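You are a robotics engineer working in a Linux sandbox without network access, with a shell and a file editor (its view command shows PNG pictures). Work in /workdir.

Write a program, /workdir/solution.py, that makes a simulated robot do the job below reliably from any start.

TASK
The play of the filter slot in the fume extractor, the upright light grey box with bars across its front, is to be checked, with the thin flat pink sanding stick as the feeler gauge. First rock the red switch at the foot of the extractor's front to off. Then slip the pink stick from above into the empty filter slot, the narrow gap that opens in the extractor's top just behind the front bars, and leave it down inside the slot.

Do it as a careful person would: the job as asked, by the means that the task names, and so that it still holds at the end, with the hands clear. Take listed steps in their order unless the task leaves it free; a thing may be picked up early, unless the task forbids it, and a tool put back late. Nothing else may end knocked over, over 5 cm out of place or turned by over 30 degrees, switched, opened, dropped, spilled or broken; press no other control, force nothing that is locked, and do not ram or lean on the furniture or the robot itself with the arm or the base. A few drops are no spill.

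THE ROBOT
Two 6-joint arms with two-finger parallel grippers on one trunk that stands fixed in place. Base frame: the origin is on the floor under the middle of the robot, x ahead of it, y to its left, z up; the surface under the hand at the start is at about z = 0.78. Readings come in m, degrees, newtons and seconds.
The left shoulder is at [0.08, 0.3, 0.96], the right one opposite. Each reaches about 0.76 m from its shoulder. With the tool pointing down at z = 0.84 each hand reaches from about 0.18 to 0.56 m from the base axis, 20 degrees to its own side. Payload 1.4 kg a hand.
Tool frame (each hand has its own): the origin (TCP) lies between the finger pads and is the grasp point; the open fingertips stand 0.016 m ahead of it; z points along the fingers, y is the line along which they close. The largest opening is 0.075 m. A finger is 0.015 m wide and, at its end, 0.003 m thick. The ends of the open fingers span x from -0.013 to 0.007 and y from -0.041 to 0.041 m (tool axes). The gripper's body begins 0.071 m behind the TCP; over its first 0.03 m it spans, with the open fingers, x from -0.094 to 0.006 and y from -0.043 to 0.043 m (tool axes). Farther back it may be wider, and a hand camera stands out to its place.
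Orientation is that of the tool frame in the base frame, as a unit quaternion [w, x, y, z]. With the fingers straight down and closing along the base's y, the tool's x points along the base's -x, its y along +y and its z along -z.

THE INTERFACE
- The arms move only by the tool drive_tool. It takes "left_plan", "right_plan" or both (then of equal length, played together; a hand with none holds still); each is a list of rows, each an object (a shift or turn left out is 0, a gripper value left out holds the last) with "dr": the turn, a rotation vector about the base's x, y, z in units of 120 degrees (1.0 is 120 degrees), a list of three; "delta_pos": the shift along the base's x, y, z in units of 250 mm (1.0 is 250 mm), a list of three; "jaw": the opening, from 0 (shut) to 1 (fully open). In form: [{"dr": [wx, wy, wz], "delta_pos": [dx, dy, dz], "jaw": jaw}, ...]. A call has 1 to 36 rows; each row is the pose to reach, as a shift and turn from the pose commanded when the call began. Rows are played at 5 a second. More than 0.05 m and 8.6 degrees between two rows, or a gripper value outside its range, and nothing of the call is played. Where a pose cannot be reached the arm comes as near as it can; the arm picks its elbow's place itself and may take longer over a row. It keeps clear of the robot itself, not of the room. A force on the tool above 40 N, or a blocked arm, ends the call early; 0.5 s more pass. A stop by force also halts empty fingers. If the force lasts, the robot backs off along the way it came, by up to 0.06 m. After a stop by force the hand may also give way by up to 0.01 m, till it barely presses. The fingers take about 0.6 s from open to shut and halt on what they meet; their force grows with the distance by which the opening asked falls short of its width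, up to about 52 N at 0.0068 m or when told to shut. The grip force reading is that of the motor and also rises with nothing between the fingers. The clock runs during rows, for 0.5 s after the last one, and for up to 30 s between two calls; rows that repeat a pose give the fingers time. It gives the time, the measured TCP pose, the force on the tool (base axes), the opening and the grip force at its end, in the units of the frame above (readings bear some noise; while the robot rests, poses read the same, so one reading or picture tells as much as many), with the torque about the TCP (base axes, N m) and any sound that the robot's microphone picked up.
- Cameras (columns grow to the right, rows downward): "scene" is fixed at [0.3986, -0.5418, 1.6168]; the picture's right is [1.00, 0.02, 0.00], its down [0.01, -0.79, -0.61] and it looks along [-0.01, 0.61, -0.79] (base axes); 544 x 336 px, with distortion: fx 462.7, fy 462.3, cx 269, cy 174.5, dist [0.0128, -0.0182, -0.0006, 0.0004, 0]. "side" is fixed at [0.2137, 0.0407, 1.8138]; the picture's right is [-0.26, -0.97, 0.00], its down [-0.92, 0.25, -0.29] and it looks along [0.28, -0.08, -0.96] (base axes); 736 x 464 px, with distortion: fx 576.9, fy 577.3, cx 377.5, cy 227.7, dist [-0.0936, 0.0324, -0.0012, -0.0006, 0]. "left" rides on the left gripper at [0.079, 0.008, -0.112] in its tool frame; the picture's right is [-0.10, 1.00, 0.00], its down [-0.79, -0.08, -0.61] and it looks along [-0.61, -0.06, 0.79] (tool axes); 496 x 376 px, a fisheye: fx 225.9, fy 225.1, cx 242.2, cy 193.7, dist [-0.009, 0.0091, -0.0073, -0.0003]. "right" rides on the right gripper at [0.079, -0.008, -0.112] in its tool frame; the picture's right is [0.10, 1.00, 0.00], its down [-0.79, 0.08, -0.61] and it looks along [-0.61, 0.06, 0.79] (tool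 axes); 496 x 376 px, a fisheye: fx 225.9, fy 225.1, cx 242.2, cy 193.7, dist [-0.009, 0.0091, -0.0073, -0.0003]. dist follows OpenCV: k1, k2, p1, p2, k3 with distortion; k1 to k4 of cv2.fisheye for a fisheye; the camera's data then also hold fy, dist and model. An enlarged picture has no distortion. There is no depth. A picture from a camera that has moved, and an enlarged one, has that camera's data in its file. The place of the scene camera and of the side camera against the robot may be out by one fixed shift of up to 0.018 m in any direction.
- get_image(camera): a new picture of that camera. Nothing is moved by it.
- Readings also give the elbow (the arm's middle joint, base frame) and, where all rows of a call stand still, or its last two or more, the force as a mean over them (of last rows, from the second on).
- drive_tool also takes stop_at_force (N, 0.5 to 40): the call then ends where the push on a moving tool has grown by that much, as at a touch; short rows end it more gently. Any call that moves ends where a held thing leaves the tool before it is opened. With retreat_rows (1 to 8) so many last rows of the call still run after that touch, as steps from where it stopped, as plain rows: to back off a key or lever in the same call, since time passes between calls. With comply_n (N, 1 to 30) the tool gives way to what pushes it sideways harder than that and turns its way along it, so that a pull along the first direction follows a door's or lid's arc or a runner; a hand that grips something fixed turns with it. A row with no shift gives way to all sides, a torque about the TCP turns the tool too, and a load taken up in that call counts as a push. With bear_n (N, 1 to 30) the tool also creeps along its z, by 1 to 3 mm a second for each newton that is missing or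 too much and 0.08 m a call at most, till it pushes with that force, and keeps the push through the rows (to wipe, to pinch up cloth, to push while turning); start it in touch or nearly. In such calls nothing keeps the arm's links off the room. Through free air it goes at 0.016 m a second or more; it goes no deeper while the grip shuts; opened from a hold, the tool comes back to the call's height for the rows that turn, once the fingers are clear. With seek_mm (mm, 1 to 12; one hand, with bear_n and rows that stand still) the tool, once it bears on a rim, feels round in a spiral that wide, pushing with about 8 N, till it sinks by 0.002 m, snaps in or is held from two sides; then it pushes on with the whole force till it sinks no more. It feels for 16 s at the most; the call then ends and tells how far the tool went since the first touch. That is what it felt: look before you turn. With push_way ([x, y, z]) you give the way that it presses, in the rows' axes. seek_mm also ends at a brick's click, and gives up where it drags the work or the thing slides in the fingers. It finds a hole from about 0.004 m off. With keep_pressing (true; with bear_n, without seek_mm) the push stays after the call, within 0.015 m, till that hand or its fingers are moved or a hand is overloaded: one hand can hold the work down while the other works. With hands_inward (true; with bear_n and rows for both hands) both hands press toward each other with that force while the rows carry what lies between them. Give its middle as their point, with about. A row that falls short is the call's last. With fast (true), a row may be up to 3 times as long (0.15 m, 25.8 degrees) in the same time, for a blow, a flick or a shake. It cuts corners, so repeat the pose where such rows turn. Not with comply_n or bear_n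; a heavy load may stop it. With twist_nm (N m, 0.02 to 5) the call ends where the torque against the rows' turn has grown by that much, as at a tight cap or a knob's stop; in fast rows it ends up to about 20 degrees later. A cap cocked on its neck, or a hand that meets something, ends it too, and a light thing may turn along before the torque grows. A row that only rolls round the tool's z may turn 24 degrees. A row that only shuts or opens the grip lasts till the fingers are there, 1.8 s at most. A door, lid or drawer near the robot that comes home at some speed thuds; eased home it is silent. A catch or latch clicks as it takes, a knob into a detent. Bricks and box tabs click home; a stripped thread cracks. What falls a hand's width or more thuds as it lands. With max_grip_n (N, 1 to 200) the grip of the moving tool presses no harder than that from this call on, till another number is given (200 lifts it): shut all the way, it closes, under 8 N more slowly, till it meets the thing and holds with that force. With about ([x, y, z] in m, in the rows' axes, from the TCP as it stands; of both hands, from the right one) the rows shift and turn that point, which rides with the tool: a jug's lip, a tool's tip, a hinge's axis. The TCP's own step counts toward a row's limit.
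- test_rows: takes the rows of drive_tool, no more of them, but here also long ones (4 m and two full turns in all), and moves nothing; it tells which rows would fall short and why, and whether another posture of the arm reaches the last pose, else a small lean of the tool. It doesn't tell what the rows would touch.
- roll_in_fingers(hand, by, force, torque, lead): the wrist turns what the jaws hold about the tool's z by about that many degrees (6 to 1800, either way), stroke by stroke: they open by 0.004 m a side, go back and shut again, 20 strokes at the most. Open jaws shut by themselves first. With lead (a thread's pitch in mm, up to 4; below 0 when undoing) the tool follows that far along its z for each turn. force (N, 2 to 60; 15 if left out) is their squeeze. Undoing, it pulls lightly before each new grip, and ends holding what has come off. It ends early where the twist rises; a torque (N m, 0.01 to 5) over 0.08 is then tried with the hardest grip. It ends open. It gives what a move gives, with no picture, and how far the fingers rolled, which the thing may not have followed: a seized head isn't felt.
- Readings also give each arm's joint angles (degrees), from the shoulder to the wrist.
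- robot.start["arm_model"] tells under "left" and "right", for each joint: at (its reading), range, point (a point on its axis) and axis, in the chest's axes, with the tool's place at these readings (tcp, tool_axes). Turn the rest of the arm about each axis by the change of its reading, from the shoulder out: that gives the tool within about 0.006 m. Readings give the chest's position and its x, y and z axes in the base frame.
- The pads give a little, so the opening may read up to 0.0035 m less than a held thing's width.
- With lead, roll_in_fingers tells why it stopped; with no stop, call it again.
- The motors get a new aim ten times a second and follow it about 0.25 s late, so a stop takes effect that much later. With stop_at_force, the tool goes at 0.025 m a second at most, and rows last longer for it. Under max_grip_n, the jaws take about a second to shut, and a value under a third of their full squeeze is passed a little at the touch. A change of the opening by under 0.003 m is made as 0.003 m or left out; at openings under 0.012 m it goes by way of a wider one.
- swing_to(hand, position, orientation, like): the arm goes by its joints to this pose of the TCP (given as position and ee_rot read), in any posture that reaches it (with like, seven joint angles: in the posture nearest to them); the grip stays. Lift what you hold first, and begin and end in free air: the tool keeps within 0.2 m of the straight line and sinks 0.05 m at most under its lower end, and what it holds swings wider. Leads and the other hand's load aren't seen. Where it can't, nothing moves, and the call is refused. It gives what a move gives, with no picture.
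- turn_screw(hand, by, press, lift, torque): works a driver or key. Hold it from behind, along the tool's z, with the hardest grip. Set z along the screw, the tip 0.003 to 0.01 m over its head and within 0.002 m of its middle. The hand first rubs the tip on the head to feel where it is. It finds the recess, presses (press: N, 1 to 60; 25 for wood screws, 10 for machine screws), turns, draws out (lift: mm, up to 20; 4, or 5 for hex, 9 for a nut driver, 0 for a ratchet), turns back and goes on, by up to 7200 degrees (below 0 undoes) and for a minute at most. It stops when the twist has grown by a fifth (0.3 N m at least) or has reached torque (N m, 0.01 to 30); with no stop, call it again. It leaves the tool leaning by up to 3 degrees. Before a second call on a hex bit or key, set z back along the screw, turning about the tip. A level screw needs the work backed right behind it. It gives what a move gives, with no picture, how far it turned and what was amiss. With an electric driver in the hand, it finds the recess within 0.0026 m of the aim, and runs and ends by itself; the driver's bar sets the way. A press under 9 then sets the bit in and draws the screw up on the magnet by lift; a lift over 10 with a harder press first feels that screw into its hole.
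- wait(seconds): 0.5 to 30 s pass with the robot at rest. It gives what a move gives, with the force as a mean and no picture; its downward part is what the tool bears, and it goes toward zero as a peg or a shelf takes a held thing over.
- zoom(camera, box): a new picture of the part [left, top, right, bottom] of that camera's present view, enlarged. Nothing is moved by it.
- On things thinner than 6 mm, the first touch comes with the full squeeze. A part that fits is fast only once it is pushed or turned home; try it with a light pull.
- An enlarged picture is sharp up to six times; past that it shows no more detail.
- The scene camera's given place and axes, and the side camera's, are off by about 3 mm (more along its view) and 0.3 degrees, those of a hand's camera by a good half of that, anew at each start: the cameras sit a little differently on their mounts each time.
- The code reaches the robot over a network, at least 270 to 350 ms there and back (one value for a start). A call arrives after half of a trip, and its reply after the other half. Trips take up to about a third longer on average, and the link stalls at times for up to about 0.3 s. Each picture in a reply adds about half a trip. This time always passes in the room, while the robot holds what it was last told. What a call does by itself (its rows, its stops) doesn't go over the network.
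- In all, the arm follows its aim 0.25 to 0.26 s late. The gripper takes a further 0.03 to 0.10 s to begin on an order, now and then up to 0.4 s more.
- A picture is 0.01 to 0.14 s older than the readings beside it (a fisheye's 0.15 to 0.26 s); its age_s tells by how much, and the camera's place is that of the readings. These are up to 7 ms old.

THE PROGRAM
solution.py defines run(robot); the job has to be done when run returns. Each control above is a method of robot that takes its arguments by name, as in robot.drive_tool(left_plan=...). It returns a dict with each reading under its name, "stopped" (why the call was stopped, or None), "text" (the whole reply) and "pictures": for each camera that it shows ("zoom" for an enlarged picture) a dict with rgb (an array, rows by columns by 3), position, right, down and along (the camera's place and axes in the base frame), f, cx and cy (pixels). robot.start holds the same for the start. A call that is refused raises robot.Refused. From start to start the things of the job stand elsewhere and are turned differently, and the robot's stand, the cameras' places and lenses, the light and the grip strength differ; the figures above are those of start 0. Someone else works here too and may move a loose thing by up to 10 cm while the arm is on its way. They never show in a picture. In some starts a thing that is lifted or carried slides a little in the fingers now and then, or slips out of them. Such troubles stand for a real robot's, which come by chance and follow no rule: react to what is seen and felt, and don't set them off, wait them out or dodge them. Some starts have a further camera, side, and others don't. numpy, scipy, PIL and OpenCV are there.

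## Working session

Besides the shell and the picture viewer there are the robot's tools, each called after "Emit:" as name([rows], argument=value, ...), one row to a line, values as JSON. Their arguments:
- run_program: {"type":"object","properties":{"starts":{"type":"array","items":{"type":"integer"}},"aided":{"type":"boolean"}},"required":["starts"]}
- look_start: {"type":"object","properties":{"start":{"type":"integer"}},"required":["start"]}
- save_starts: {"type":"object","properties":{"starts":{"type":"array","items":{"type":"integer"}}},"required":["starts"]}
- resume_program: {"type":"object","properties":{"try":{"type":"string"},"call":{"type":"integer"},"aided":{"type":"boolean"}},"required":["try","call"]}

Start 0 reads:
t: 0.0
left_position: [0.3967, 0.3004, 0.886]
left_ee_rot: [-0.001, 0.0, 1.0, -0.003]
left_force: [0.3, -0.2, -0.1]
left_moment: [0.02, 0.01, 0.03]
left_width: 0.0749
left_grip_force: 0.1
left_joint angles: [-0.3, 26.7, 0.0, 93.1, 60.3, 89.6, -0.2]
left_elbow: [0.199, 0.301, 1.1962]
right_position: [0.3068, -0.3002, 0.8847]
right_ee_rot: [0.004, 0.0, 1.0, 0.003]
right_force: [0.4, -0.4, -0.5]
right_moment: [0.01, 0.01, 0.03]
right_width: 0.0749
right_grip_force: 0.1
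right_joint angles: [-0.2, 7.9, 0.0, 118.3, 53.5, 89.7, -0.2]
right_elbow: [0.1158, -0.3, 1.2221]
chest position: [-0.0001, -0.0001, 0.9599]
chest axes: [[1.0, 0.0, 0.0], [0.0, 1.0, 0.0], [0.0, 0.0, 1.0]]
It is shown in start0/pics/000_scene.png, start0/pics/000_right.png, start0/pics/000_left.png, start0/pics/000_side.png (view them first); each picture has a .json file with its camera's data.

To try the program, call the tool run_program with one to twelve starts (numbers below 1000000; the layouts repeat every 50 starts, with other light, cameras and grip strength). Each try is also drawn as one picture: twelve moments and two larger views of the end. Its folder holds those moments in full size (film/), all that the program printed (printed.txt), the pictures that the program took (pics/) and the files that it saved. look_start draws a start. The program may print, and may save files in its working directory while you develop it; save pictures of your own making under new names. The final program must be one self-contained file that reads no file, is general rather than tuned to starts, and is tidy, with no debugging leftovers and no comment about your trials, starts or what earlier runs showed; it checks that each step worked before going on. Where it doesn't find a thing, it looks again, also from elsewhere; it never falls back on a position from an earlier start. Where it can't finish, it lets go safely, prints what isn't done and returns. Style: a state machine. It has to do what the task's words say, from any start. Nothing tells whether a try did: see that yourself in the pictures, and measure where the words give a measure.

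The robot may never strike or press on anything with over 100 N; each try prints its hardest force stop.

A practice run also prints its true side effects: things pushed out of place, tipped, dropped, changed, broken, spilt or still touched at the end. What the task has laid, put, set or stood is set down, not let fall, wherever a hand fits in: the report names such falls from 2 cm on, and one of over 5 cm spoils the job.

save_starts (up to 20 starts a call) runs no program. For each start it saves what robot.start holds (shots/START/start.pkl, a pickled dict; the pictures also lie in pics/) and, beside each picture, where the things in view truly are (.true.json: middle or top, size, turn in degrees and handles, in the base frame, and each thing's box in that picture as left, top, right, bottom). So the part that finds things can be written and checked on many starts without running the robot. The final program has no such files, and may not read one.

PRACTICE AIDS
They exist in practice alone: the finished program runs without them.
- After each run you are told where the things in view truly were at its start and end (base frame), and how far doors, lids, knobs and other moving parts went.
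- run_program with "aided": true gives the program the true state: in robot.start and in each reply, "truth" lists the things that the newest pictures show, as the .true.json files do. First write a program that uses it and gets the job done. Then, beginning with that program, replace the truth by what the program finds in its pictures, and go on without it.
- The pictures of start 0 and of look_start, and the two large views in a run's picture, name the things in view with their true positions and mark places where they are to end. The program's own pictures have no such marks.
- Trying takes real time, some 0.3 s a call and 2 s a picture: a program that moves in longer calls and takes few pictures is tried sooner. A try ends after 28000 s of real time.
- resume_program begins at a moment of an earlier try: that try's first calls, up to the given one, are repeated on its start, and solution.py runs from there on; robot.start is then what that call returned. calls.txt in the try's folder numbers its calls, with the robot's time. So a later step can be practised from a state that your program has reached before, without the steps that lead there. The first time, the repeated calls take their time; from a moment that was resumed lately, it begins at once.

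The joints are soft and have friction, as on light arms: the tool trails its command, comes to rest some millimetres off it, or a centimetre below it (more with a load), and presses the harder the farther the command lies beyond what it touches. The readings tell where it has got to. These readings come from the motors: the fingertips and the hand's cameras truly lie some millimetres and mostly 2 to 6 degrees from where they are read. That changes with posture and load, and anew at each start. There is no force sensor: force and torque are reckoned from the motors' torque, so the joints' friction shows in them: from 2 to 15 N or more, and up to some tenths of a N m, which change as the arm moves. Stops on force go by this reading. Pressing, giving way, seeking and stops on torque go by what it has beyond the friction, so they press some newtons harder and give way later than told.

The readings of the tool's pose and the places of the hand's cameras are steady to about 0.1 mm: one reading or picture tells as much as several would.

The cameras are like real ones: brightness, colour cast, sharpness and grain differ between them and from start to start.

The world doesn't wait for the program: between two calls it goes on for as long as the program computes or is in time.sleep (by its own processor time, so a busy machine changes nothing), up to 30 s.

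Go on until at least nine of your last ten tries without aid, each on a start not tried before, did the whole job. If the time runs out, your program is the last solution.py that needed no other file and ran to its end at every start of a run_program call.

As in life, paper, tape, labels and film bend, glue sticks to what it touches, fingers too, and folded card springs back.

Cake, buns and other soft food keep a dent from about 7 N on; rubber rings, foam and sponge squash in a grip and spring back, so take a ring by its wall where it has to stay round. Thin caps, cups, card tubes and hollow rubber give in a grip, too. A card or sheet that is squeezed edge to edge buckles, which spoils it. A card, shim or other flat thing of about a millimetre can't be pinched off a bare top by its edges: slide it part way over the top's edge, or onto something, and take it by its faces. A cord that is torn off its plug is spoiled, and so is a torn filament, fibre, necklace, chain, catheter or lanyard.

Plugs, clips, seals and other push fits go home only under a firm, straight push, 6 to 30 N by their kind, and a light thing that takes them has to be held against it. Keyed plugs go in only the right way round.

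```bash
cd /workdir; ls -laR . | head -50; for f in start0/pics/*.json; do echo $f; cat $f; echo; done; nproc; free -g; python3 -V; pip list 2>/dev/null
```

```text
.:
total 16
drwxr-xr-x  4 agent agent 4096 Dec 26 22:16 .
drwxr-xr-x 22 root  root  4096 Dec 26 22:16 ..
drwxr-xr-x  2 agent agent 4096 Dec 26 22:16 pics
drwxr-xr-x  3 agent agent 4096 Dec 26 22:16 start0

./pics:
total 8
drwxr-xr-x 2 agent agent 4096 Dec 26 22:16 .
drwxr-xr-x 4 agent agent 4096 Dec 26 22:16 ..

./start0:
total 12
drwxr-xr-x 3 agent agent 4096 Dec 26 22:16 .
drwxr-xr-x 4 agent agent 4096 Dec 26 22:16 ..
drwxr-xr-x 2 agent agent 4096 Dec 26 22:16 pics

./start0/pics:
total 1424
drwxr-xr-x 2 agent agent   4096 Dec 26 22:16 .
drwxr-xr-x 3 agent agent   4096 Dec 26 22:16 ..
-rw-r--r-- 1 agent agent    276 Jan  1  1970 000_left.json
-rw-r--r-- 1 agent agent 277892 Jan  1  1970 000_left.png
-rw-r--r-- 1 agent agent    274 Jan  1  1970 000_right.json
-rw-r--r-- 1 agent agent 270626 Jan  1  1970 000_right.png
-rw-r--r-- 1 agent agent    274 Jan  1  1970 000_scene.json
-rw-r--r-- 1 agent agent 301096 Jan  1  1970 000_scene.png
-rw-r--r-- 1 agent agent    277 Jan  1  1970 000_side.json
-rw-r--r-- 1 agent agent 574507 Jan  1  1970 000_side.png
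start0/pics/000_left.json
{"position": [0.3179, 0.3093, 0.9981], "right": [0.0967, 0.9953, -0.0092], "down": [0.7884, -0.0709, 0.611], "along": [0.6075, -0.0663, -0.7916], "f": 225.9, "cx": 242.2, "cy": 193.7, "fy": 225.1, "dist": [-0.009, 0.0091, -0.0073, -0.0003], "model": "fisheye", "age_s": 0.222}
start0/pics/000_right.json
{"position": [0.2271, -0.3088, 0.9966], "right": [-0.0979, 0.9952, 0.0045], "down": [0.7841, 0.0743, 0.6163], "along": [0.613, 0.064, -0.7875], "f": 225.9, "cx": 242.2, "cy": 193.7, "fy": 225.1, "dist": [-0.009, 0.0091, -0.0073, -0.0003], "model": "fisheye", "age_s": 0.183}
start0/pics/000_scene.json
{"position": [0.3986, -0.5418, 1.6168], "right": [0.9999, 0.0164, 0.0], "down": [0.013, -0.7913, -0.6113], "along": [-0.01, 0.6112, -0.7914], "f": 462.7, "cx": 269.0, "cy": 174.5, "fy": 462.3, "dist": [0.0128, -0.0182, -0.0006, 0.0004, 0], "model": "radial", "age_s": 0.085}
start0/pics/000_side.json
{"position": [0.2137, 0.0407, 1.8138], "right": [-0.2612, -0.9653, 0.0], "down": [-0.9237, 0.25, -0.2903], "along": [0.2802, -0.0758, -0.9569], "f": 576.9, "cx": 377.5, "cy": 227.7, "fy": 577.3, "dist": [-0.0936, 0.0324, -0.0012, -0.0006, 0], "model": "radial", "age_s": 0.075}
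2
               total        used        free      shared  buff/cache   available
Mem:               3           0           3           0           0           3
Swap:              0           0           0
Python 3.13.15
```

View /workdir/start0/pics/000_scene.png

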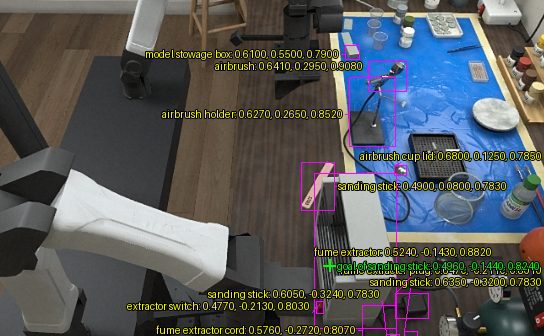

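View /workdir/start0/pics/000_side.png

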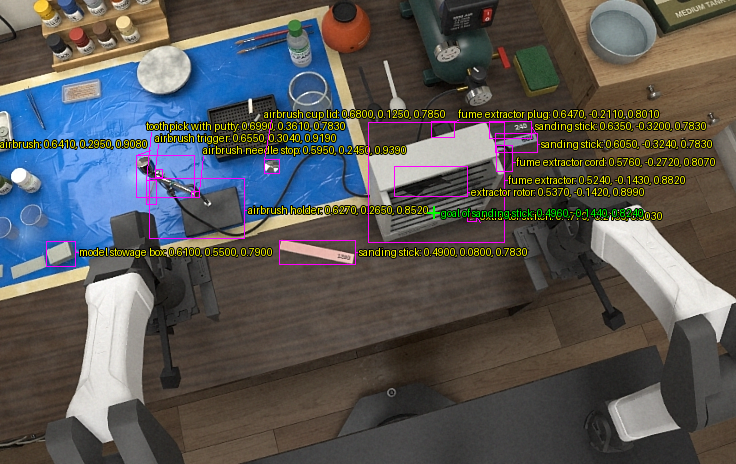

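View /workdir/start0/pics/000_left.png

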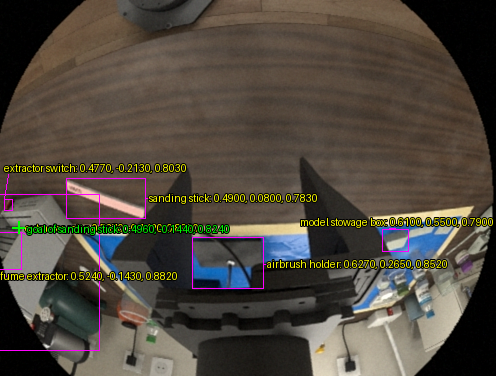

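View /workdir/start0/pics/000_right.png

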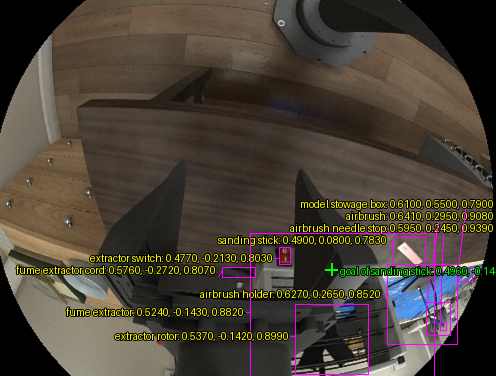

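Emit:
save_starts(starts=[0,1,2,3,4,5,6,7,8,9,10,11,12,13,14,15,16,17,18,19])

```text
shots/0: start.pkl, pics/000_scene.true.json, pics/000_right.true.json, pics/000_left.true.json, pics/000_side.true.json
shots/1: start.pkl, pics/000_scene.true.json, pics/000_right.true.json, pics/000_left.true.json, pics/000_side.true.json
shots/2: start.pkl, pics/000_scene.true.json, pics/000_right.true.json, pics/000_left.true.json, pics/000_side.true.json
shots/3: start.pkl, pics/000_scene.true.json, pics/000_right.true.json, pics/000_left.true.json, pics/000_side.true.json
shots/4: start.pkl, pics/000_scene.true.json, pics/000_right.true.json, pics/000_left.true.json, pics/000_side.true.json
shots/5: start.pkl, pics/000_scene.true.json, pics/000_right.true.json, pics/000_left.true.json, pics/000_side.true.json
shots/6: start.pkl, pics/000_scene.true.json, pics/000_right.true.json, pics/000_left.true.json, pics/000_side.true.json
shots/7: start.pkl, pics/000_scene.true.json, pics/000_right.true.json, pics/000_left.true.json, pics/000_side.true.json
shots/8: start.pkl, pics/000_scene.true.json, pics/000_right.true.json, pics/000_left.true.json, pics/000_side.true.json
shots/9: start.pkl, pics/000_scene.true.json, pics/000_right.true.json, pics/000_left.true.json, pics/000_side.true.json
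shots/10: start.pkl, pics/000_scene.true.json, pics/000_right.true.json, pics/000_left.true.json, pics/000_side.true.json
shots/11: start.pkl, pics/000_scene.true.json, pics/000_right.true.json, pics/000_left.true.json, pics/000_side.true.json
shots/12: start.pkl, pics/000_scene.true.json, pics/000_right.true.json, pics/000_left.true.json, pics/000_side.true.json
shots/13: start.pkl, pics/000_scene.true.json, pics/000_right.true.json, pics/000_left.true.json, pics/000_side.true.json
shots/14: start.pkl, pics/000_scene.true.json, pics/000_right.true.json, pics/000_left.true.json, pics/000_side.true.json
shots/15: start.pkl, pics/000_scene.true.json, pics/000_right.true.json, pics/000_left.true.json, pics/000_side.true.json
shots/16: start.pkl, pics/000_scene.true.json, pics/000_right.true.json, pics/000_left.true.json, pics/000_side.true.json
shots/17: start.pkl, pics/000_scene.true.json, pics/000_right.true.json, pics/000_left.true.json, pics/000_side.true.json
shots/18: start.pkl, pics/000_scene.true.json, pics/000_right.true.json, pics/000_left.true.json, pics/000_side.true.json
shots/19: start.pkl, pics/000_scene.true.json, pics/000_right.true.json, pics/000_left.true.json, pics/000_side.true.json
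```

```bash
cd /workdir; ls -R shots/0; cat shots/0/pics/000_side.true.json | python3 -m json.tool --compact; python3 -c "
import pickle
d=pickle.load(open('shots/0/start.pkl','rb'))
for k,v in d.items():
    if k=='pictures':
        for c,p in v.items(): print(c,{a:(b if a!='rgb' else b.shape) for a,b in p.items()})
    else: print(k,':',v)
"; python3 -c "
import cv2,scipy,numpy,PIL; print(cv2.__version__,scipy.__version__,numpy.__version__,PIL.__version__)
import matplotlib"
```

```text
shots/0:
pics
start.pkl

shots/0/pics:
000_left.json
000_left.png
000_left.true.json
000_right.json
000_right.png
000_right.true.json
000_scene.json
000_scene.png
000_scene.true.json
000_side.json
000_side.png
000_side.true.json
{"time_s":0.0,"things":[{"name":"extractor switch","centre":[0.477,-0.213,0.803],"moves":"turns","axis":[-0.05,1.0,0.0],"pivot":[0.481,-0.213,0.802],"now":12.0,"shut_open":[-12.0,12.0],"box":[467,211,476,221]},{"name":"sanding stick","centre":[0.49,0.08,0.783],"size":[0.14,0.019,0.006],"yaw":-117.0,"tilt":0,"foot_top_z":[0.78,0.786],"box":[279,240,355,264]},{"name":"extractor filter slot","top":[0.496,-0.144,0.824],"size":[0.176,0.023],"yaw":-87.0},{"name":"airbrush needle stop","centre":[0.595,0.245,0.939],"moves":"turns","axis":[0.64,0.67,-0.36],"pivot":[0.595,0.245,0.939],"now":0.0,"shut_open":[0.0,270.0],"box":[191,191,199,197]},{"name":"airbrush holder","centre":[0.627,0.265,0.852],"size":[0.129,0.094,0.143],"yaw":-90.0,"tilt":0,"foot_top_z":[0.781,0.923],"box":[149,178,244,238]},{"name":"airbrush","centre":[0.641,0.295,0.908],"size":[0.137,0.027,0.073],"yaw":-134.0,"tilt":26,"foot_top_z":[0.847,0.969],"box":[136,155,194,197]},{"name":"airbrush trigger","centre":[0.655,0.304,0.919],"handles":[[0.657,0.304,0.924]],"moves":"turns","axis":[0.64,-0.73,-0.23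],"pivot":[0.649,0.302,0.906],"now":-0.0,"shut_open":[0.0,22.0],"box":[155,169,162,177]},{"name":"fume extractor","centre":[0.524,-0.143,0.882],"size":[0.2,0.09,0.205],"yaw":-87.0,"tilt":0,"foot_top_z":[0.78,0.985],"box":[368,122,504,242]},{"name":"extractor rotor","centre":[0.537,-0.142,0.899],"moves":"turns","axis":[1.0,0.05,0.0],"pivot":[0.537,-0.142,0.899],"now":0.1,"shut_open":[0.0,360.0],"box":[394,166,467,196]},{"name":"fume extractor cord","centre":[0.576,-0.272,0.807],"corners":[[0.617,-0.215,0.811],[0.59,-0.218,0.809],[0.558,-0.316,0.792],[0.578,-0.323,0.811]],"top_z":0.828,"box":[496,145,512,171]},{"name":"sanding stick","centre":[0.605,-0.324,0.783],"size":[0.14,0.019,0.006],"yaw":-90.0,"tilt":0,"foot_top_z":[0.78,0.786],"box":[495,133,537,152]},{"name":"toothpick with putty","centre":[0.699,0.361,0.783],"size":[0.003,0.003,0.066],"yaw":59.0,"tilt":86,"foot_top_z":[0.779,0.786],"box":[146,180,156,204]},{"name":"model stowage box","centre":[0.61,0.55,0.79],"size":[0.044,0.03,0.018],"yaw":-80.0,"tilt":0,"foot_top_z":[0.781,0.799],"box":[46,241,75,266]},{"name":"sanding stick","centre":[0.635,-0.32,0.783],"size":[0.14,0.019,0.006],"yaw":-92.0,"tilt":0,"foot_top_z":[0.78,0.786],"box":[489,121,531,138]},{"name":"airbrush cup lid","centre":[0.68,0.125,0.785],"size":[0.028,0.028,0.009],"yaw":-90.0,"tilt":0,"foot_top_z":[0.781,0.79],"box":[264,159,279,173]},{"name":"fume extractor plug","centre":[0.647,-0.211,0.801],"size":[0.036,0.04,0.043],"yaw":-83.0,"tilt":2,"foot_top_z":[0.779,0.824],"box":[431,121,454,137]}]}
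stopped : None
text : t: 0.0
left_position: [0.3967, 0.3004, 0.886]
left_ee_rot: [-0.001, 0.0, 1.0, -0.003]
left_force: [0.3, -0.2, -0.1]
left_moment: [0.02, 0.01, 0.03]
left_width: 0.0749
left_grip_force: 0.1
left_joint angles: [-0.3, 26.7, 0.0, 93.1, 60.3, 89.6, -0.2]
left_elbow: [0.199, 0.301, 1.1962]
right_position: [0.3068, -0.3002, 0.8847]
right_ee_rot: [0.004, 0.0, 1.0, 0.003]
right_force: [0.4, -0.4, -0.5]
right_moment: [0.01, 0.01, 0.03]
right_width: 0.0749
right_grip_force: 0.1
right_joint angles: [-0.2, 7.9, 0.0, 118.3, 53.5, 89.7, -0.2]
right_elbow: [0.1158, -0.3, 1.2221]
chest position: [-0.0001, -0.0001, 0.9599]
chest axes: [[1.0, 0.0, 0.0], [0.0, 1.0, 0.0], [0.0, 0.0, 1.0]]
t : 0.0
left_position : [0.3967, 0.3004, 0.886]
left_ee_rot : [-0.001, 0.0, 1.0, -0.003]
left_force : [0.3, -0.2, -0.1]
left_moment : [0.02, 0.01, 0.03]
left_width : 0.0749
left_grip_force : 0.1
left_joint angles : [-0.3, 26.7, 0.0, 93.1, 60.3, 89.6, -0.2]
left_elbow : [0.199, 0.301, 1.1962]
right_position : [0.3068, -0.3002, 0.8847]
right_ee_rot : [0.004, 0.0, 1.0, 0.003]
right_force : [0.4, -0.4, -0.5]
right_moment : [0.01, 0.01, 0.03]
right_width : 0.0749
right_grip_force : 0.1
right_joint angles : [-0.2, 7.9, 0.0, 118.3, 53.5, 89.7, -0.2]
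right_elbow : [0.1158, -0.3, 1.2221]
chest position : [-0.0001, -0.0001, 0.9599]
chest axes : [[1.0, 0.0, 0.0], [0.0, 1.0, 0.0], [0.0, 0.0, 1.0]]
scene {'position': array([ 0.3986, -0.5418,  1.6168]), 'right': array([0.9999, 0.0164, 0.    ]), 'down': array([ 0.013 , -0.7913, -0.6113]), 'along': array([-0.01  ,  0.6112, -0.7914]), 'f': 462.7, 'cx': 269.0, 'cy': 174.5, 'fy': 462.3, 'dist': array([ 0.0128, -0.0182, -0.0006,  0.0004,  0.    ]), 'model': 'radial', 'age_s': 0.085, 'rgb': (336, 544, 3)}
right {'position': array([ 0.2271, -0.3088,  0.9966]), 'right': array([-0.0979,  0.9952,  0.0045]), 'down': array([0.7841, 0.0743, 0.6163]), 'along': array([ 0.613 ,  0.064 , -0.7875]), 'f': 225.9, 'cx': 242.2, 'cy': 193.7, 'fy': 225.1, 'dist': array([-0.009 ,  0.0091, -0.0073, -0.0003]), 'model': 'fisheye', 'age_s': 0.183, 'rgb': (376, 496, 3)}
left {'position': array([0.3179, 0.3093, 0.9981]), 'right': array([ 0.0967,  0.9953, -0.0092]), 'down': array([ 0.7884, -0.0709,  0.611 ]), 'along': array([ 0.6075, -0.0663, -0.7916]), 'f': 225.9, 'cx': 242.2, 'cy': 193.7, 'fy': 225.1, 'dist': array([-0.009 ,  0.0091, -0.0073, -0.0003]), 'model': 'fisheye', 'age_s': 0.222, 'rgb': (376, 496, 3)}
side {'position': array([0.2137, 0.0407, 1.8138]), 'right': array([-0.2612, -0.9653,  0.    ]), 'down': array([-0.9237,  0.25  , -0.2903]), 'along': array([ 0.2802, -0.0758, -0.9569]), 'f': 576.9, 'cx': 377.5, 'cy': 227.7, 'fy': 577.3, 'dist': array([-0.0936,  0.0324, -0.0012, -0.0006,  0.    ]), 'model': 'radial', 'age_s': 0.075, 'rgb': (464, 736, 3)}
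arm_model : {'left': {'at': [-0.25, 26.68, 0.0, 93.12, 60.26, 89.55, -0.25], 'range': [[-148.0, 173.0], [-88.0, 118.0], [0.0, 0.0], [2.0, 175.0], [-88.0, 88.0], [2.0, 178.0], [-118.0, 118.0]], 'point': [[0.06, 0.3, -0.0409], [0.08, 0.3001, 0.0], [0.08, 0.3001, 0.0], [0.1985, 0.3006, 0.2359], [0.441, 0.3017, 0.1662], [0.4804, 0.3019, 0.0922], [0.4408, 0.3014, 0.0569]], 'axis': [[0.0, 0.0, -1.0], [-0.0044, 1.0, 0.0], [0.0, 0.0, 0.0], [-0.0044, 1.0, 0.0], [-0.0044, 1.0, 0.0], [1.0, 0.0044, -0.001], [0.001, 0.0078, 1.0]], 'slides': [False, False, False, False, False, False, False], 'tcp': [0.3967, 0.3004, -0.074], 'tool_axes': [[-1.0, -0.0001, 0.001], [-0.0001, 1.0, -0.0078], [-0.001, -0.0078, -1.0]]}, 'right': {'at': [-0.23, 7.89, 0.0, 118.31, 53.45, 89.65, -0.25], 'range': [[-148.0, 173.0], [-88.0, 118.0], [0.0, 0.0], [2.0, 175.0], [-88.0, 88.0], [2.0, 178.0], [-118.0, 118.0]], 'point': [[0.06, -0.3, -0.0409], [0.08, -0.3001, 0.0], [0.08, -0.3001, 0.0], [0.1162, -0.3002, 0.2615], [0.3494, -0.3012, 0.1653], [0.3893, -0.3013, 0.0915], [0.3501, -0.301, 0.056]], 'axis': [[0.0, 0.0, 1.0], [0.0041, 1.0, 0.0], [0.0, 0.0, 0.0], [0.0041, 1.0, 0.0], [0.0041, 1.0, 0.0], [-1.0, 0.0041, -0.0062], [0.0063, 0.0061, -1.0]], 'slides': [False, False, False, False, False, False, False], 'tcp': [0.3069, -0.3002, -0.0753], 'tool_axes': [[-1.0, -0.0002, -0.0063], [-0.0002, 1.0, 0.0061], [0.0063, 0.0061, -1.0]]}}
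4.12.0 1.16.1 2.3.5 12.3.0Traceback (most recent call last):
  File "<string>", line 3, in <module>
    import matplotlib
ModuleNotFoundError: No module named 'matplotlib'
```

Emit:
save_starts(starts=[20,21,22,23,24,25,26,27,28,29])

```text
shots/20: start.pkl, pics/000_scene.true.json, pics/000_right.true.json, pics/000_left.true.json, pics/000_side.true.json
shots/21: start.pkl, pics/000_scene.true.json, pics/000_right.true.json, pics/000_left.true.json, pics/000_side.true.json
shots/22: start.pkl, pics/000_scene.true.json, pics/000_right.true.json, pics/000_left.true.json, pics/000_side.true.json
shots/23: start.pkl, pics/000_scene.true.json, pics/000_right.true.json, pics/000_left.true.json, pics/000_side.true.json
shots/24: start.pkl, pics/000_scene.true.json, pics/000_right.true.json, pics/000_left.true.json, pics/000_side.true.json
shots/25: start.pkl, pics/000_scene.true.json, pics/000_right.true.json, pics/000_left.true.json, pics/000_side.true.json
shots/26: start.pkl, pics/000_scene.true.json, pics/000_right.true.json, pics/000_left.true.json, pics/000_side.true.json
shots/27: start.pkl, pics/000_scene.true.json, pics/000_right.true.json, pics/000_left.true.json, pics/000_side.true.json
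shots/28: start.pkl, pics/000_scene.true.json, pics/000_right.true.json, pics/000_left.true.json, pics/000_side.true.json
shots/29: start.pkl, pics/000_scene.true.json, pics/000_right.true.json, pics/000_left.true.json, pics/000_side.true.json
```

```bash
cd /workdir; cat > summ.py <<'E'
import pickle,json,glob,os,numpy as np
for s in sorted(int(x) for x in os.listdir('shots')):
    d=pickle.load(open(f'shots/{s}/start.pkl','rb'))
    T={}
    st=[]
    for f in glob.glob(f'shots/{s}/pics/*.true.json'):
        for t in json.load(open(f))['things']:
            if t['name']=='sanding stick':
                k=(tuple(t['centre']),t['yaw'],t['tilt'],tuple(t['size']))
                if k not in st: st.append(k)
            else: T[t['name']]=t
    e=T.get('fume extractor');sw=T.get('extractor switch');sl=T.get('extractor filter slot')
    print(s,list(d['pictures']),'L',d['left_position'],'R',d['right_position'])
    print('   ext',e['centre'],e['yaw'],e['size'],e['foot_top_z'],'sw',sw and (sw['centre'],sw['now']),'slot',sl and (sl['top'],sl['size']))
    print('   ',st)
    print('   ',{c:(p['position'].round(2).tolist(),p['rgb'].shape[:2],p['f']) for c,p in d['pictures'].items() if c in('scene','side')})
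E
python3 summ.py
```

```text
0 ['scene', 'right', 'left', 'side'] L [0.3967, 0.3004, 0.886] R [0.3068, -0.3002, 0.8847]
   ext [0.524, -0.143, 0.882] -87.0 [0.2, 0.09, 0.205] [0.78, 0.985] sw ([0.477, -0.213, 0.803], 12.0) slot ([0.496, -0.144, 0.824], [0.176, 0.023])
    [((0.49, 0.08, 0.783), -117.0, 0, (0.14, 0.019, 0.006)), ((0.605, -0.324, 0.783), -90.0, 0, (0.14, 0.019, 0.006)), ((0.635, -0.32, 0.783), -92.0, 0, (0.14, 0.019, 0.006))]
    {'scene': ([0.4, -0.54, 1.62], (336, 544), 462.7), 'side': ([0.21, 0.04, 1.81], (464, 736), 576.9)}
1 ['scene', 'right', 'left', 'side'] L [0.3975, 0.3001, 0.8849] R [0.3962, -0.2982, 0.8842]
   ext [0.474, -0.093, 0.882] -87.0 [0.2, 0.09, 0.205] [0.78, 0.985] sw ([0.427, -0.163, 0.803], 12.0) slot ([0.446, -0.094, 0.824], [0.176, 0.023])
    [((0.401, 0.206, 0.783), -92.0, 0, (0.14, 0.019, 0.006)), ((0.555, -0.274, 0.783), -90.0, 0, (0.14, 0.019, 0.006)), ((0.585, -0.27, 0.783), -92.0, 0, (0.14, 0.019, 0.006))]
    {'scene': ([-0.32, 0.66, 1.79], (336, 544), 462.7), 'side': ([0.15, -0.11, 1.85], (464, 736), 576.9)}
2 ['scene', 'right', 'left', 'side'] L [0.3978, 0.3023, 0.8863] R [0.3977, -0.2999, 0.8852]
   ext [0.474, -0.093, 0.882] -87.0 [0.2, 0.09, 0.205] [0.78, 0.985] sw ([0.427, -0.163, 0.803], 12.0) slot ([0.446, -0.094, 0.824], [0.176, 0.023])
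    [((0.439, 0.143, 0.783), -104.0, 0, (0.14, 0.019, 0.006)), ((0.555, -0.274, 0.783), -90.0, 0, (0.14, 0.019, 0.006)), ((0.585, -0.27, 0.783), -92.0, 0, (0.14, 0.019, 0.006))]
    {'scene': ([-0.3, 0.73, 1.65], (336, 544), 462.7), 'side': ([0.15, 0.26, 1.77], (464, 736), 519.1)}
3 ['scene', 'right', 'left', 'side'] L [0.3977, 0.3038, 0.8849] R [0.3973, -0.3011, 0.8843]
   ext [0.574, -0.093, 0.882] -87.0 [0.2, 0.09, 0.205] [0.78, 0.985] sw ([0.527, -0.163, 0.803], 12.0) slot ([0.546, -0.094, 0.824], [0.176, 0.023])
    [((0.548, 0.188, 0.783), 131.0, 0, (0.14, 0.019, 0.006)), ((0.655, -0.274, 0.783), -90.0, 0, (0.14, 0.019, 0.006)), ((0.685, -0.27, 0.783), -92.0, 0, (0.14, 0.019, 0.006))]
    {'scene': ([0.15, 1.13, 2.07], (336, 544), 462.7), 'side': ([0.18, -0.07, 1.8], (464, 736), 576.9)}
4 ['scene', 'right', 'left', 'side'] L [0.3979, 0.3, 0.8858] R [0.3064, -0.3003, 0.8847]
   ext [0.524, -0.143, 0.882] -87.0 [0.2, 0.09, 0.205] [0.78, 0.985] sw ([0.477, -0.213, 0.803], 12.0) slot ([0.496, -0.144, 0.824], [0.176, 0.023])
    [((0.443, 0.122, 0.783), -161.0, 0, (0.14, 0.019, 0.006)), ((0.605, -0.324, 0.783), -90.0, 0, (0.14, 0.019, 0.006)), ((0.635, -0.32, 0.783), -92.0, 0, (0.14, 0.019, 0.006))]
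    {'scene': ([0.04, 0.77, 1.83], (336, 544), 462.7), 'side': ([0.28, 0.17, 1.82], (464, 736), 476.5)}
5 ['scene', 'right', 'left', 'side'] L [0.3975, 0.2999, 0.8857] R [0.3079, -0.3015, 0.885]
   ext [0.474, -0.143, 0.882] -87.0 [0.2, 0.09, 0.205] [0.78, 0.985] sw ([0.427, -0.213, 0.803], 12.0) slot ([0.446, -0.144, 0.824], [0.176, 0.023])
    [((0.397, 0.124, 0.783), -155.0, 0, (0.14, 0.019, 0.006)), ((0.555, -0.324, 0.783), -90.0, 0, (0.14, 0.019, 0.006)), ((0.585, -0.32, 0.783), -92.0, 0, (0.14, 0.019, 0.006))]
    {'scene': ([0.03, 1.08, 2.11], (336, 544), 462.7), 'side': ([0.2, -0.2, 1.81], (464, 736), 576.9)}
6 ['scene', 'right', 'left', 'side'] L [0.3978, 0.3023, 0.8851] R [0.3947, -0.2998, 0.8846]
   ext [0.574, -0.043, 0.882] -87.0 [0.2, 0.09, 0.205] [0.78, 0.985] sw ([0.527, -0.114, 0.803], 12.0) slot ([0.546, -0.045, 0.824], [0.176, 0.023])
    [((0.56, 0.264, 0.783), 62.0, 0, (0.14, 0.019, 0.006)), ((0.655, -0.224, 0.783), -90.0, 0, (0.14, 0.019, 0.006)), ((0.685, -0.22, 0.783), -92.0, 0, (0.14, 0.019, 0.006))]
    {'scene': ([-0.03, -0.57, 1.98], (336, 544), 462.7), 'side': ([0.14, 0.08, 1.84], (464, 736), 576.9)}
7 ['scene', 'right', 'left', 'side'] L [0.3969, 0.3014, 0.8856] R [0.3988, -0.2985, 0.8843]
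   ext [0.474, -0.043, 0.882] -87.0 [0.2, 0.09, 0.205] [0.78, 0.985] sw ([0.427, -0.113, 0.803], 12.0) slot ([0.446, -0.044, 0.824], [0.176, 0.023])
    [((0.392, 0.229, 0.783), -87.0, 0, (0.14, 0.019, 0.006)), ((0.555, -0.224, 0.783), -90.0, 0, (0.14, 0.019, 0.006)), ((0.585, -0.22, 0.783), -92.0, 0, (0.14, 0.019, 0.006))]
    {'scene': ([-0.29, 0.62, 1.87], (336, 544), 462.7), 'side': ([0.27, -0.28, 1.84], (464, 736), 576.9)}
8 ['scene', 'right', 'left', 'side'] L [0.3982, 0.2972, 0.8859] R [0.3938, -0.3002, 0.8852]
   ext [0.574, -0.093, 0.882] -87.0 [0.2, 0.09, 0.205] [0.78, 0.985] sw ([0.527, -0.163, 0.803], 12.0) slot ([0.546, -0.094, 0.824], [0.176, 0.023])
    [((0.485, 0.066, 0.783), 71.0, 0, (0.14, 0.019, 0.006)), ((0.655, -0.274, 0.783), -90.0, 0, (0.14, 0.019, 0.006)), ((0.685, -0.27, 0.783), -92.0, 0, (0.14, 0.019, 0.006))]
    {'scene': ([0.08, -0.33, 1.67], (336, 544), 462.7), 'side': ([0.34, 0.22, 1.79], (464, 736), 576.9)}
9 ['scene', 'right', 'left', 'side'] L [0.3982, 0.2975, 0.8855] R [0.3027, -0.3023, 0.8845]
   ext [0.474, -0.143, 0.882] -87.0 [0.2, 0.09, 0.205] [0.78, 0.985] sw ([0.427, -0.213, 0.803], 12.0) slot ([0.446, -0.144, 0.824], [0.176, 0.023])
    [((0.417, -0.003, 0.783), -1.0, 0, (0.14, 0.019, 0.006)), ((0.555, -0.324, 0.783), -90.0, 0, (0.14, 0.019, 0.006)), ((0.585, -0.32, 0.783), -92.0, 0, (0.14, 0.019, 0.006))]
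    {'scene': ([0.06, 0.61, 1.96], (336, 544), 462.7), 'side': ([0.34, -0.15, 1.81], (464, 736), 576.9)}
10 ['scene', 'right', 'left', 'side'] L [0.3984, 0.3013, 0.8853] R [0.3963, -0.301, 0.8844]
   ext [0.474, -0.043, 0.882] -87.0 [0.2, 0.09, 0.205] [0.78, 0.985] sw ([0.427, -0.113, 0.803], 12.0) slot ([0.446, -0.044, 0.824], [0.176, 0.023])
    [((0.422, 0.139, 0.783), 29.0, 0, (0.14, 0.019, 0.006)), ((0.555, -0.224, 0.783), -90.0, 0, (0.14, 0.019, 0.006)), ((0.585, -0.22, 0.783), -92.0, 0, (0.14, 0.019, 0.006))]
    {'scene': ([-0.82, 1.18, 2.24], (336, 544), 462.7), 'side': ([0.05, -0.12, 1.77], (464, 736), 576.9)}
11 ['scene', 'right', 'left', 'side'] L [0.3973, 0.301, 0.8856] R [0.3979, -0.3014, 0.8844]
   ext [0.474, -0.093, 0.882] -87.0 [0.2, 0.09, 0.205] [0.78, 0.985] sw ([0.427, -0.163, 0.803], 12.0) slot ([0.446, -0.094, 0.824], [0.176, 0.023])
    [((0.445, 0.172, 0.783), -39.0, 0, (0.14, 0.019, 0.006)), ((0.555, -0.274, 0.783), -90.0, 0, (0.14, 0.019, 0.006)), ((0.585, -0.27, 0.783), -92.0, 0, (0.14, 0.019, 0.006))]
    {'scene': ([-0.4, 0.9, 2.04], (336, 544), 462.7), 'side': ([0.1, -0.06, 1.79], (464, 736), 576.9)}
12 ['scene', 'right', 'left', 'side'] L [0.399, 0.3001, 0.8856] R [0.3966, -0.3029, 0.8843]
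   ext [0.524, -0.093, 0.882] -87.0 [0.2, 0.09, 0.205] [0.78, 0.985] sw ([0.477, -0.163, 0.803], 12.0) slot ([0.496, -0.094, 0.824], [0.176, 0.023])
    [((0.442, 0.145, 0.783), -124.0, 0, (0.14, 0.019, 0.006)), ((0.605, -0.274, 0.783), -90.0, 0, (0.14, 0.019, 0.006)), ((0.635, -0.27, 0.783), -92.0, 0, (0.14, 0.019, 0.006))]
    {'scene': ([-0.51, 1.01, 1.81], (336, 544), 462.7), 'side': ([0.1, 0.01, 1.79], (464, 736), 560.7)}
13 ['scene', 'right', 'left', 'side'] L [0.3939, 0.2992, 0.8939] R [0.3974, -0.3022, 0.8843]
   ext [0.574, -0.043, 0.882] -87.0 [0.2, 0.09, 0.205] [0.78, 0.985] sw ([0.527, -0.113, 0.803], 12.0) slot ([0.546, -0.044, 0.824], [0.176, 0.023])
    [((0.473, 0.108, 0.783), -10.0, 0, (0.14, 0.019, 0.006)), ((0.655, -0.224, 0.783), -90.0, 0, (0.14, 0.019, 0.006)), ((0.685, -0.22, 0.783), -92.0, 0, (0.14, 0.019, 0.006))]
    {'scene': ([-0.35, -0.94, 2.0], (336, 544), 462.7), 'side': ([0.29, -0.08, 1.81], (464, 736), 576.9)}
14 ['scene', 'right', 'left', 'side'] L [0.3978, 0.3008, 0.8844] R [0.3957, -0.3032, 0.8842]
   ext [0.474, -0.043, 0.882] -87.0 [0.2, 0.09, 0.205] [0.78, 0.985] sw ([0.427, -0.113, 0.803], 12.0) slot ([0.446, -0.044, 0.824], [0.176, 0.023])
    [((0.429, 0.15, 0.783), 138.0, 0, (0.14, 0.019, 0.006)), ((0.555, -0.224, 0.783), -90.0, 0, (0.14, 0.019, 0.006)), ((0.585, -0.22, 0.783), -92.0, 0, (0.14, 0.019, 0.006))]
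    {'scene': ([-0.79, 1.14, 2.3], (336, 544), 462.7), 'side': ([0.18, 0.12, 1.81], (464, 736), 570.4)}
15 ['scene', 'right', 'left', 'side'] L [0.3986, 0.2998, 0.8858] R [0.399, -0.3027, 0.8845]
   ext [0.574, -0.043, 0.882] -87.0 [0.2, 0.09, 0.205] [0.78, 0.985] sw ([0.527, -0.113, 0.803], 12.0) slot ([0.546, -0.044, 0.824], [0.176, 0.023])
    [((0.541, 0.21, 0.783), 122.0, 0, (0.14, 0.019, 0.006)), ((0.655, -0.224, 0.783), -90.0, 0, (0.14, 0.019, 0.006)), ((0.685, -0.22, 0.783), -92.0, 0, (0.14, 0.019, 0.006))]
    {'scene': ([0.27, 1.12, 2.13], (336, 544), 462.7), 'side': ([0.24, -0.06, 1.84], (464, 736), 576.9)}
16 ['scene', 'right', 'left', 'side'] L [0.3966, 0.2992, 0.8864] R [0.398, -0.3001, 0.8856]
   ext [0.574, -0.093, 0.882] -87.0 [0.2, 0.09, 0.205] [0.78, 0.985] sw ([0.527, -0.163, 0.803], 12.0) slot ([0.546, -0.094, 0.824], [0.176, 0.023])
    [((0.475, -0.019, 0.783), -78.0, 0, (0.14, 0.019, 0.006)), ((0.655, -0.274, 0.783), -90.0, 0, (0.14, 0.019, 0.006)), ((0.685, -0.27, 0.783), -92.0, 0, (0.14, 0.019, 0.006))]
    {'scene': ([0.12, 0.38, 1.67], (336, 544), 460.4), 'side': ([0.28, -0.08, 2.16], (464, 736), 576.9)}
17 ['scene', 'right', 'left', 'side'] L [0.3977, 0.2994, 0.8858] R [0.3981, -0.2984, 0.8849]
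   ext [0.524, -0.093, 0.882] -87.0 [0.2, 0.09, 0.205] [0.78, 0.985] sw ([0.477, -0.163, 0.803], 12.0) slot ([0.496, -0.094, 0.824], [0.176, 0.023])
    [((0.463, 0.124, 0.783), -96.0, 0, (0.14, 0.019, 0.006)), ((0.605, -0.274, 0.783), -90.0, 0, (0.14, 0.019, 0.006)), ((0.635, -0.27, 0.783), -92.0, 0, (0.14, 0.019, 0.006))]
    {'scene': ([-0.44, -0.96, 1.92], (336, 544), 462.7), 'side': ([0.21, 0.03, 1.81], (464, 736), 576.9)}
18 ['scene', 'right', 'left', 'side'] L [0.3957, 0.3001, 0.8865] R [0.3983, -0.3024, 0.8846]
   ext [0.574, -0.043, 0.882] -87.0 [0.2, 0.09, 0.205] [0.78, 0.985] sw ([0.527, -0.113, 0.803], 12.0) slot ([0.546, -0.044, 0.824], [0.176, 0.023])
    [((0.556, 0.214, 0.783), -83.0, 0, (0.14, 0.019, 0.006)), ((0.655, -0.224, 0.783), -90.0, 0, (0.14, 0.019, 0.006)), ((0.685, -0.22, 0.783), -92.0, 0, (0.14, 0.019, 0.006))]
    {'scene': ([0.14, 1.06, 2.19], (336, 544), 462.7), 'side': ([0.13, -0.12, 1.82], (464, 736), 576.9)}
19 ['scene', 'right', 'left', 'side'] L [0.3935, 0.3026, 0.891] R [0.3964, -0.3013, 0.8842]
   ext [0.524, -0.093, 0.882] -87.0 [0.2, 0.09, 0.205] [0.78, 0.985] sw ([0.477, -0.163, 0.803], 12.0) slot ([0.496, -0.094, 0.824], [0.176, 0.023])
    [((0.46, 0.14, 0.783), -133.0, 0, (0.14, 0.019, 0.006)), ((0.605, -0.274, 0.783), -90.0, 0, (0.14, 0.019, 0.006)), ((0.635, -0.27, 0.783), -92.0, 0, (0.14, 0.019, 0.006))]
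    {'scene': ([-0.28, -0.71, 1.65], (336, 544), 462.7), 'side': ([0.24, -0.12, 1.81], (464, 736), 576.9)}
20 ['scene', 'right', 'left', 'side'] L [0.3964, 0.3002, 0.885] R [0.3968, -0.2987, 0.884]
   ext [0.574, -0.093, 0.882] -87.0 [0.2, 0.09, 0.205] [0.78, 0.985] sw ([0.527, -0.163, 0.803], 12.0) slot ([0.546, -0.094, 0.824], [0.176, 0.023])
    [((0.494, 0.194, 0.783), -40.0, 0, (0.14, 0.019, 0.006)), ((0.655, -0.274, 0.783), -90.0, 0, (0.14, 0.019, 0.006)), ((0.685, -0.27, 0.783), -92.0, 0, (0.14, 0.019, 0.006))]
    {'scene': ([0.59, -0.55, 1.59], (336, 544), 449.4), 'side': ([0.25, -0.03, 1.83], (464, 736), 576.9)}
21 ['scene', 'right', 'left', 'side'] L [0.398, 0.2982, 0.886] R [0.3988, -0.3031, 0.8845]
   ext [0.574, -0.043, 0.882] -87.0 [0.2, 0.09, 0.205] [0.78, 0.985] sw ([0.527, -0.113, 0.803], 12.0) slot ([0.546, -0.044, 0.824], [0.176, 0.023])
    [((0.493, 0.258, 0.783), 178.0, 0, (0.14, 0.019, 0.006)), ((0.655, -0.224, 0.783), -90.0, 0, (0.14, 0.019, 0.006)), ((0.685, -0.22, 0.783), -92.0, 0, (0.14, 0.019, 0.006))]
    {'scene': ([-0.35, 0.68, 1.64], (336, 544), 462.7), 'side': ([0.3, -0.05, 1.87], (464, 736), 576.9)}
22 ['scene', 'right', 'left', 'side'] L [0.3972, 0.2999, 0.8896] R [0.397, -0.3001, 0.8853]
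   ext [0.524, -0.093, 0.882] -87.0 [0.2, 0.09, 0.205] [0.78, 0.985] sw ([0.477, -0.163, 0.803], 12.0) slot ([0.496, -0.094, 0.824], [0.176, 0.023])
    [((0.424, 0.209, 0.783), -122.0, 0, (0.14, 0.019, 0.006)), ((0.605, -0.274, 0.783), -90.0, 0, (0.14, 0.019, 0.006)), ((0.635, -0.27, 0.783), -92.0, 0, (0.14, 0.019, 0.006))]
    {'scene': ([-0.25, 0.65, 1.81], (336, 544), 462.7), 'side': ([0.11, 0.02, 1.83], (464, 736), 561.4)}
23 ['scene', 'right', 'left', 'side'] L [0.3972, 0.3023, 0.8853] R [0.3981, -0.3027, 0.8843]
   ext [0.524, -0.093, 0.882] -87.0 [0.2, 0.09, 0.205] [0.78, 0.985] sw ([0.477, -0.163, 0.803], 12.0) slot ([0.496, -0.094, 0.824], [0.176, 0.023])
    [((0.477, 0.195, 0.783), -111.0, 0, (0.14, 0.019, 0.006)), ((0.605, -0.274, 0.783), -90.0, 0, (0.14, 0.019, 0.006)), ((0.635, -0.27, 0.783), -92.0, 0, (0.14, 0.019, 0.006))]
    {'scene': ([0.21, -0.44, 1.71], (336, 544), 439.4), 'side': ([0.26, 0.04, 2.21], (464, 736), 576.9)}
24 ['scene', 'right', 'left', 'side'] L [0.3963, 0.3011, 0.8863] R [0.3982, -0.3, 0.8856]
   ext [0.474, -0.093, 0.882] -87.0 [0.2, 0.09, 0.205] [0.78, 0.985] sw ([0.427, -0.163, 0.803], 12.0) slot ([0.446, -0.094, 0.824], [0.176, 0.023])
    [((0.405, 0.124, 0.783), 70.0, 0, (0.14, 0.019, 0.006)), ((0.555, -0.274, 0.783), -90.0, 0, (0.14, 0.019, 0.006)), ((0.585, -0.27, 0.783), -92.0, 0, (0.14, 0.019, 0.006))]
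    {'scene': ([0.23, 0.45, 1.69], (336, 544), 341.0), 'side': ([0.18, -0.26, 1.78], (464, 736), 576.9)}
25 ['scene', 'right', 'left', 'side'] L [0.3982, 0.3022, 0.8863] R [0.3985, -0.2997, 0.8855]
   ext [0.474, -0.093, 0.882] -87.0 [0.2, 0.09, 0.205] [0.78, 0.985] sw ([0.427, -0.163, 0.803], 12.0) slot ([0.446, -0.094, 0.824], [0.176, 0.023])
    [((0.434, 0.187, 0.783), 79.0, 0, (0.14, 0.019, 0.006)), ((0.555, -0.274, 0.783), -90.0, 0, (0.14, 0.019, 0.006)), ((0.585, -0.27, 0.783), -92.0, 0, (0.14, 0.019, 0.006))]
    {'scene': ([-0.08, 0.58, 1.45], (336, 544), 367.2), 'side': ([0.23, -0.07, 1.85], (464, 736), 576.9)}
26 ['scene', 'right', 'left', 'side'] L [0.3965, 0.2996, 0.8873] R [0.3974, -0.303, 0.8844]
   ext [0.524, -0.043, 0.882] -87.0 [0.2, 0.09, 0.205] [0.78, 0.985] sw ([0.477, -0.113, 0.803], 12.0) slot ([0.496, -0.044, 0.824], [0.176, 0.023])
    [((0.423, 0.137, 0.783), -39.0, 0, (0.14, 0.019, 0.006)), ((0.605, -0.224, 0.783), -90.0, 0, (0.14, 0.019, 0.006)), ((0.635, -0.22, 0.783), -92.0, 0, (0.14, 0.019, 0.006))]
    {'scene': ([0.39, -0.45, 1.68], (336, 544), 462.7), 'side': ([0.13, 0.15, 1.78], (464, 736), 501.5)}
27 ['scene', 'right', 'left', 'side'] L [0.4001, 0.2986, 0.8858] R [0.3978, -0.3003, 0.8846]
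   ext [0.524, -0.043, 0.882] -87.0 [0.2, 0.09, 0.205] [0.78, 0.985] sw ([0.477, -0.113, 0.803], 12.0) slot ([0.496, -0.044, 0.824], [0.176, 0.023])
    [((0.444, 0.11, 0.783), 166.0, 0, (0.14, 0.019, 0.006)), ((0.605, -0.224, 0.783), -90.0, 0, (0.14, 0.019, 0.006)), ((0.635, -0.22, 0.783), -92.0, 0, (0.14, 0.019, 0.006))]
    {'scene': ([-0.28, -0.95, 2.06], (336, 544), 462.7), 'side': ([0.41, 0.24, 1.79], (464, 736), 576.9)}
28 ['scene', 'right', 'left', 'side'] L [0.3977, 0.2973, 0.8855] R [0.3059, -0.2995, 0.8847]
   ext [0.524, -0.143, 0.882] -87.0 [0.2, 0.09, 0.205] [0.78, 0.985] sw ([0.477, -0.213, 0.803], 12.0) slot ([0.496, -0.144, 0.824], [0.176, 0.023])
    [((0.434, 0.146, 0.783), 26.0, 0, (0.14, 0.019, 0.006)), ((0.605, -0.324, 0.783), -90.0, 0, (0.14, 0.019, 0.006)), ((0.635, -0.32, 0.783), -92.0, 0, (0.14, 0.019, 0.006))]
    {'scene': ([0.34, -0.68, 1.97], (336, 544), 462.7), 'side': ([0.2, -0.07, 1.83], (464, 736), 576.9)}
29 ['scene', 'right', 'left', 'side'] L [0.3986, 0.3005, 0.8852] R [0.3979, -0.3002, 0.8846]
   ext [0.524, -0.093, 0.882] -87.0 [0.2, 0.09, 0.205] [0.78, 0.985] sw ([0.477, -0.163, 0.803], 12.0) slot ([0.496, -0.094, 0.824], [0.176, 0.023])
    [((0.444, 0.017, 0.783), 102.0, 0, (0.14, 0.019, 0.006)), ((0.605, -0.274, 0.783), -90.0, 0, (0.14, 0.019, 0.006)), ((0.635, -0.27, 0.783), -92.0, 0, (0.14, 0.019, 0.006))]
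    {'scene': ([0.24, 0.52, 1.62], (336, 544), 324.4), 'side': ([0.06, -0.08, 1.76], (464, 736), 576.9)}
```

```bash
cd /workdir; mkdir -p v; cat > mont.py <<'E'
import cv2,numpy as np,sys
def mont(files,cols,out,scale=1.0):
    ims=[cv2.imread(f) if isinstance(f,str) else f for f in files]
    ims=[cv2.resize(i,None,fx=scale,fy=scale,interpolation=cv2.INTER_CUBIC if scale>1 else cv2.INTER_AREA) for i in ims]
    h=max(i.shape[0] for i in ims);w=max(i.shape[1] for i in ims)
    rows=(len(ims)+cols-1)//cols
    M=np.zeros((rows*h,cols*w,3),np.uint8)
    for k,i in enumerate(ims):
        M[(k//cols)*h:(k//cols)*h+i.shape[0],(k%cols)*w:(k%cols)*w+i.shape[1]]=i
    cv2.imwrite(out,M)
if __name__=='__main__':
    mont(sys.argv[4:],int(sys.argv[2]),sys.argv[1],float(sys.argv[3]))
E
python3 mont.py v/scenes.png 3 1 shots/{1,2,3,5,6,8,9,10,13,14,16,20}/pics/000_scene.png
python3 mont.py v/side0.png 1 2 shots/0/pics/000_side.png
```

```text
(no output)
```

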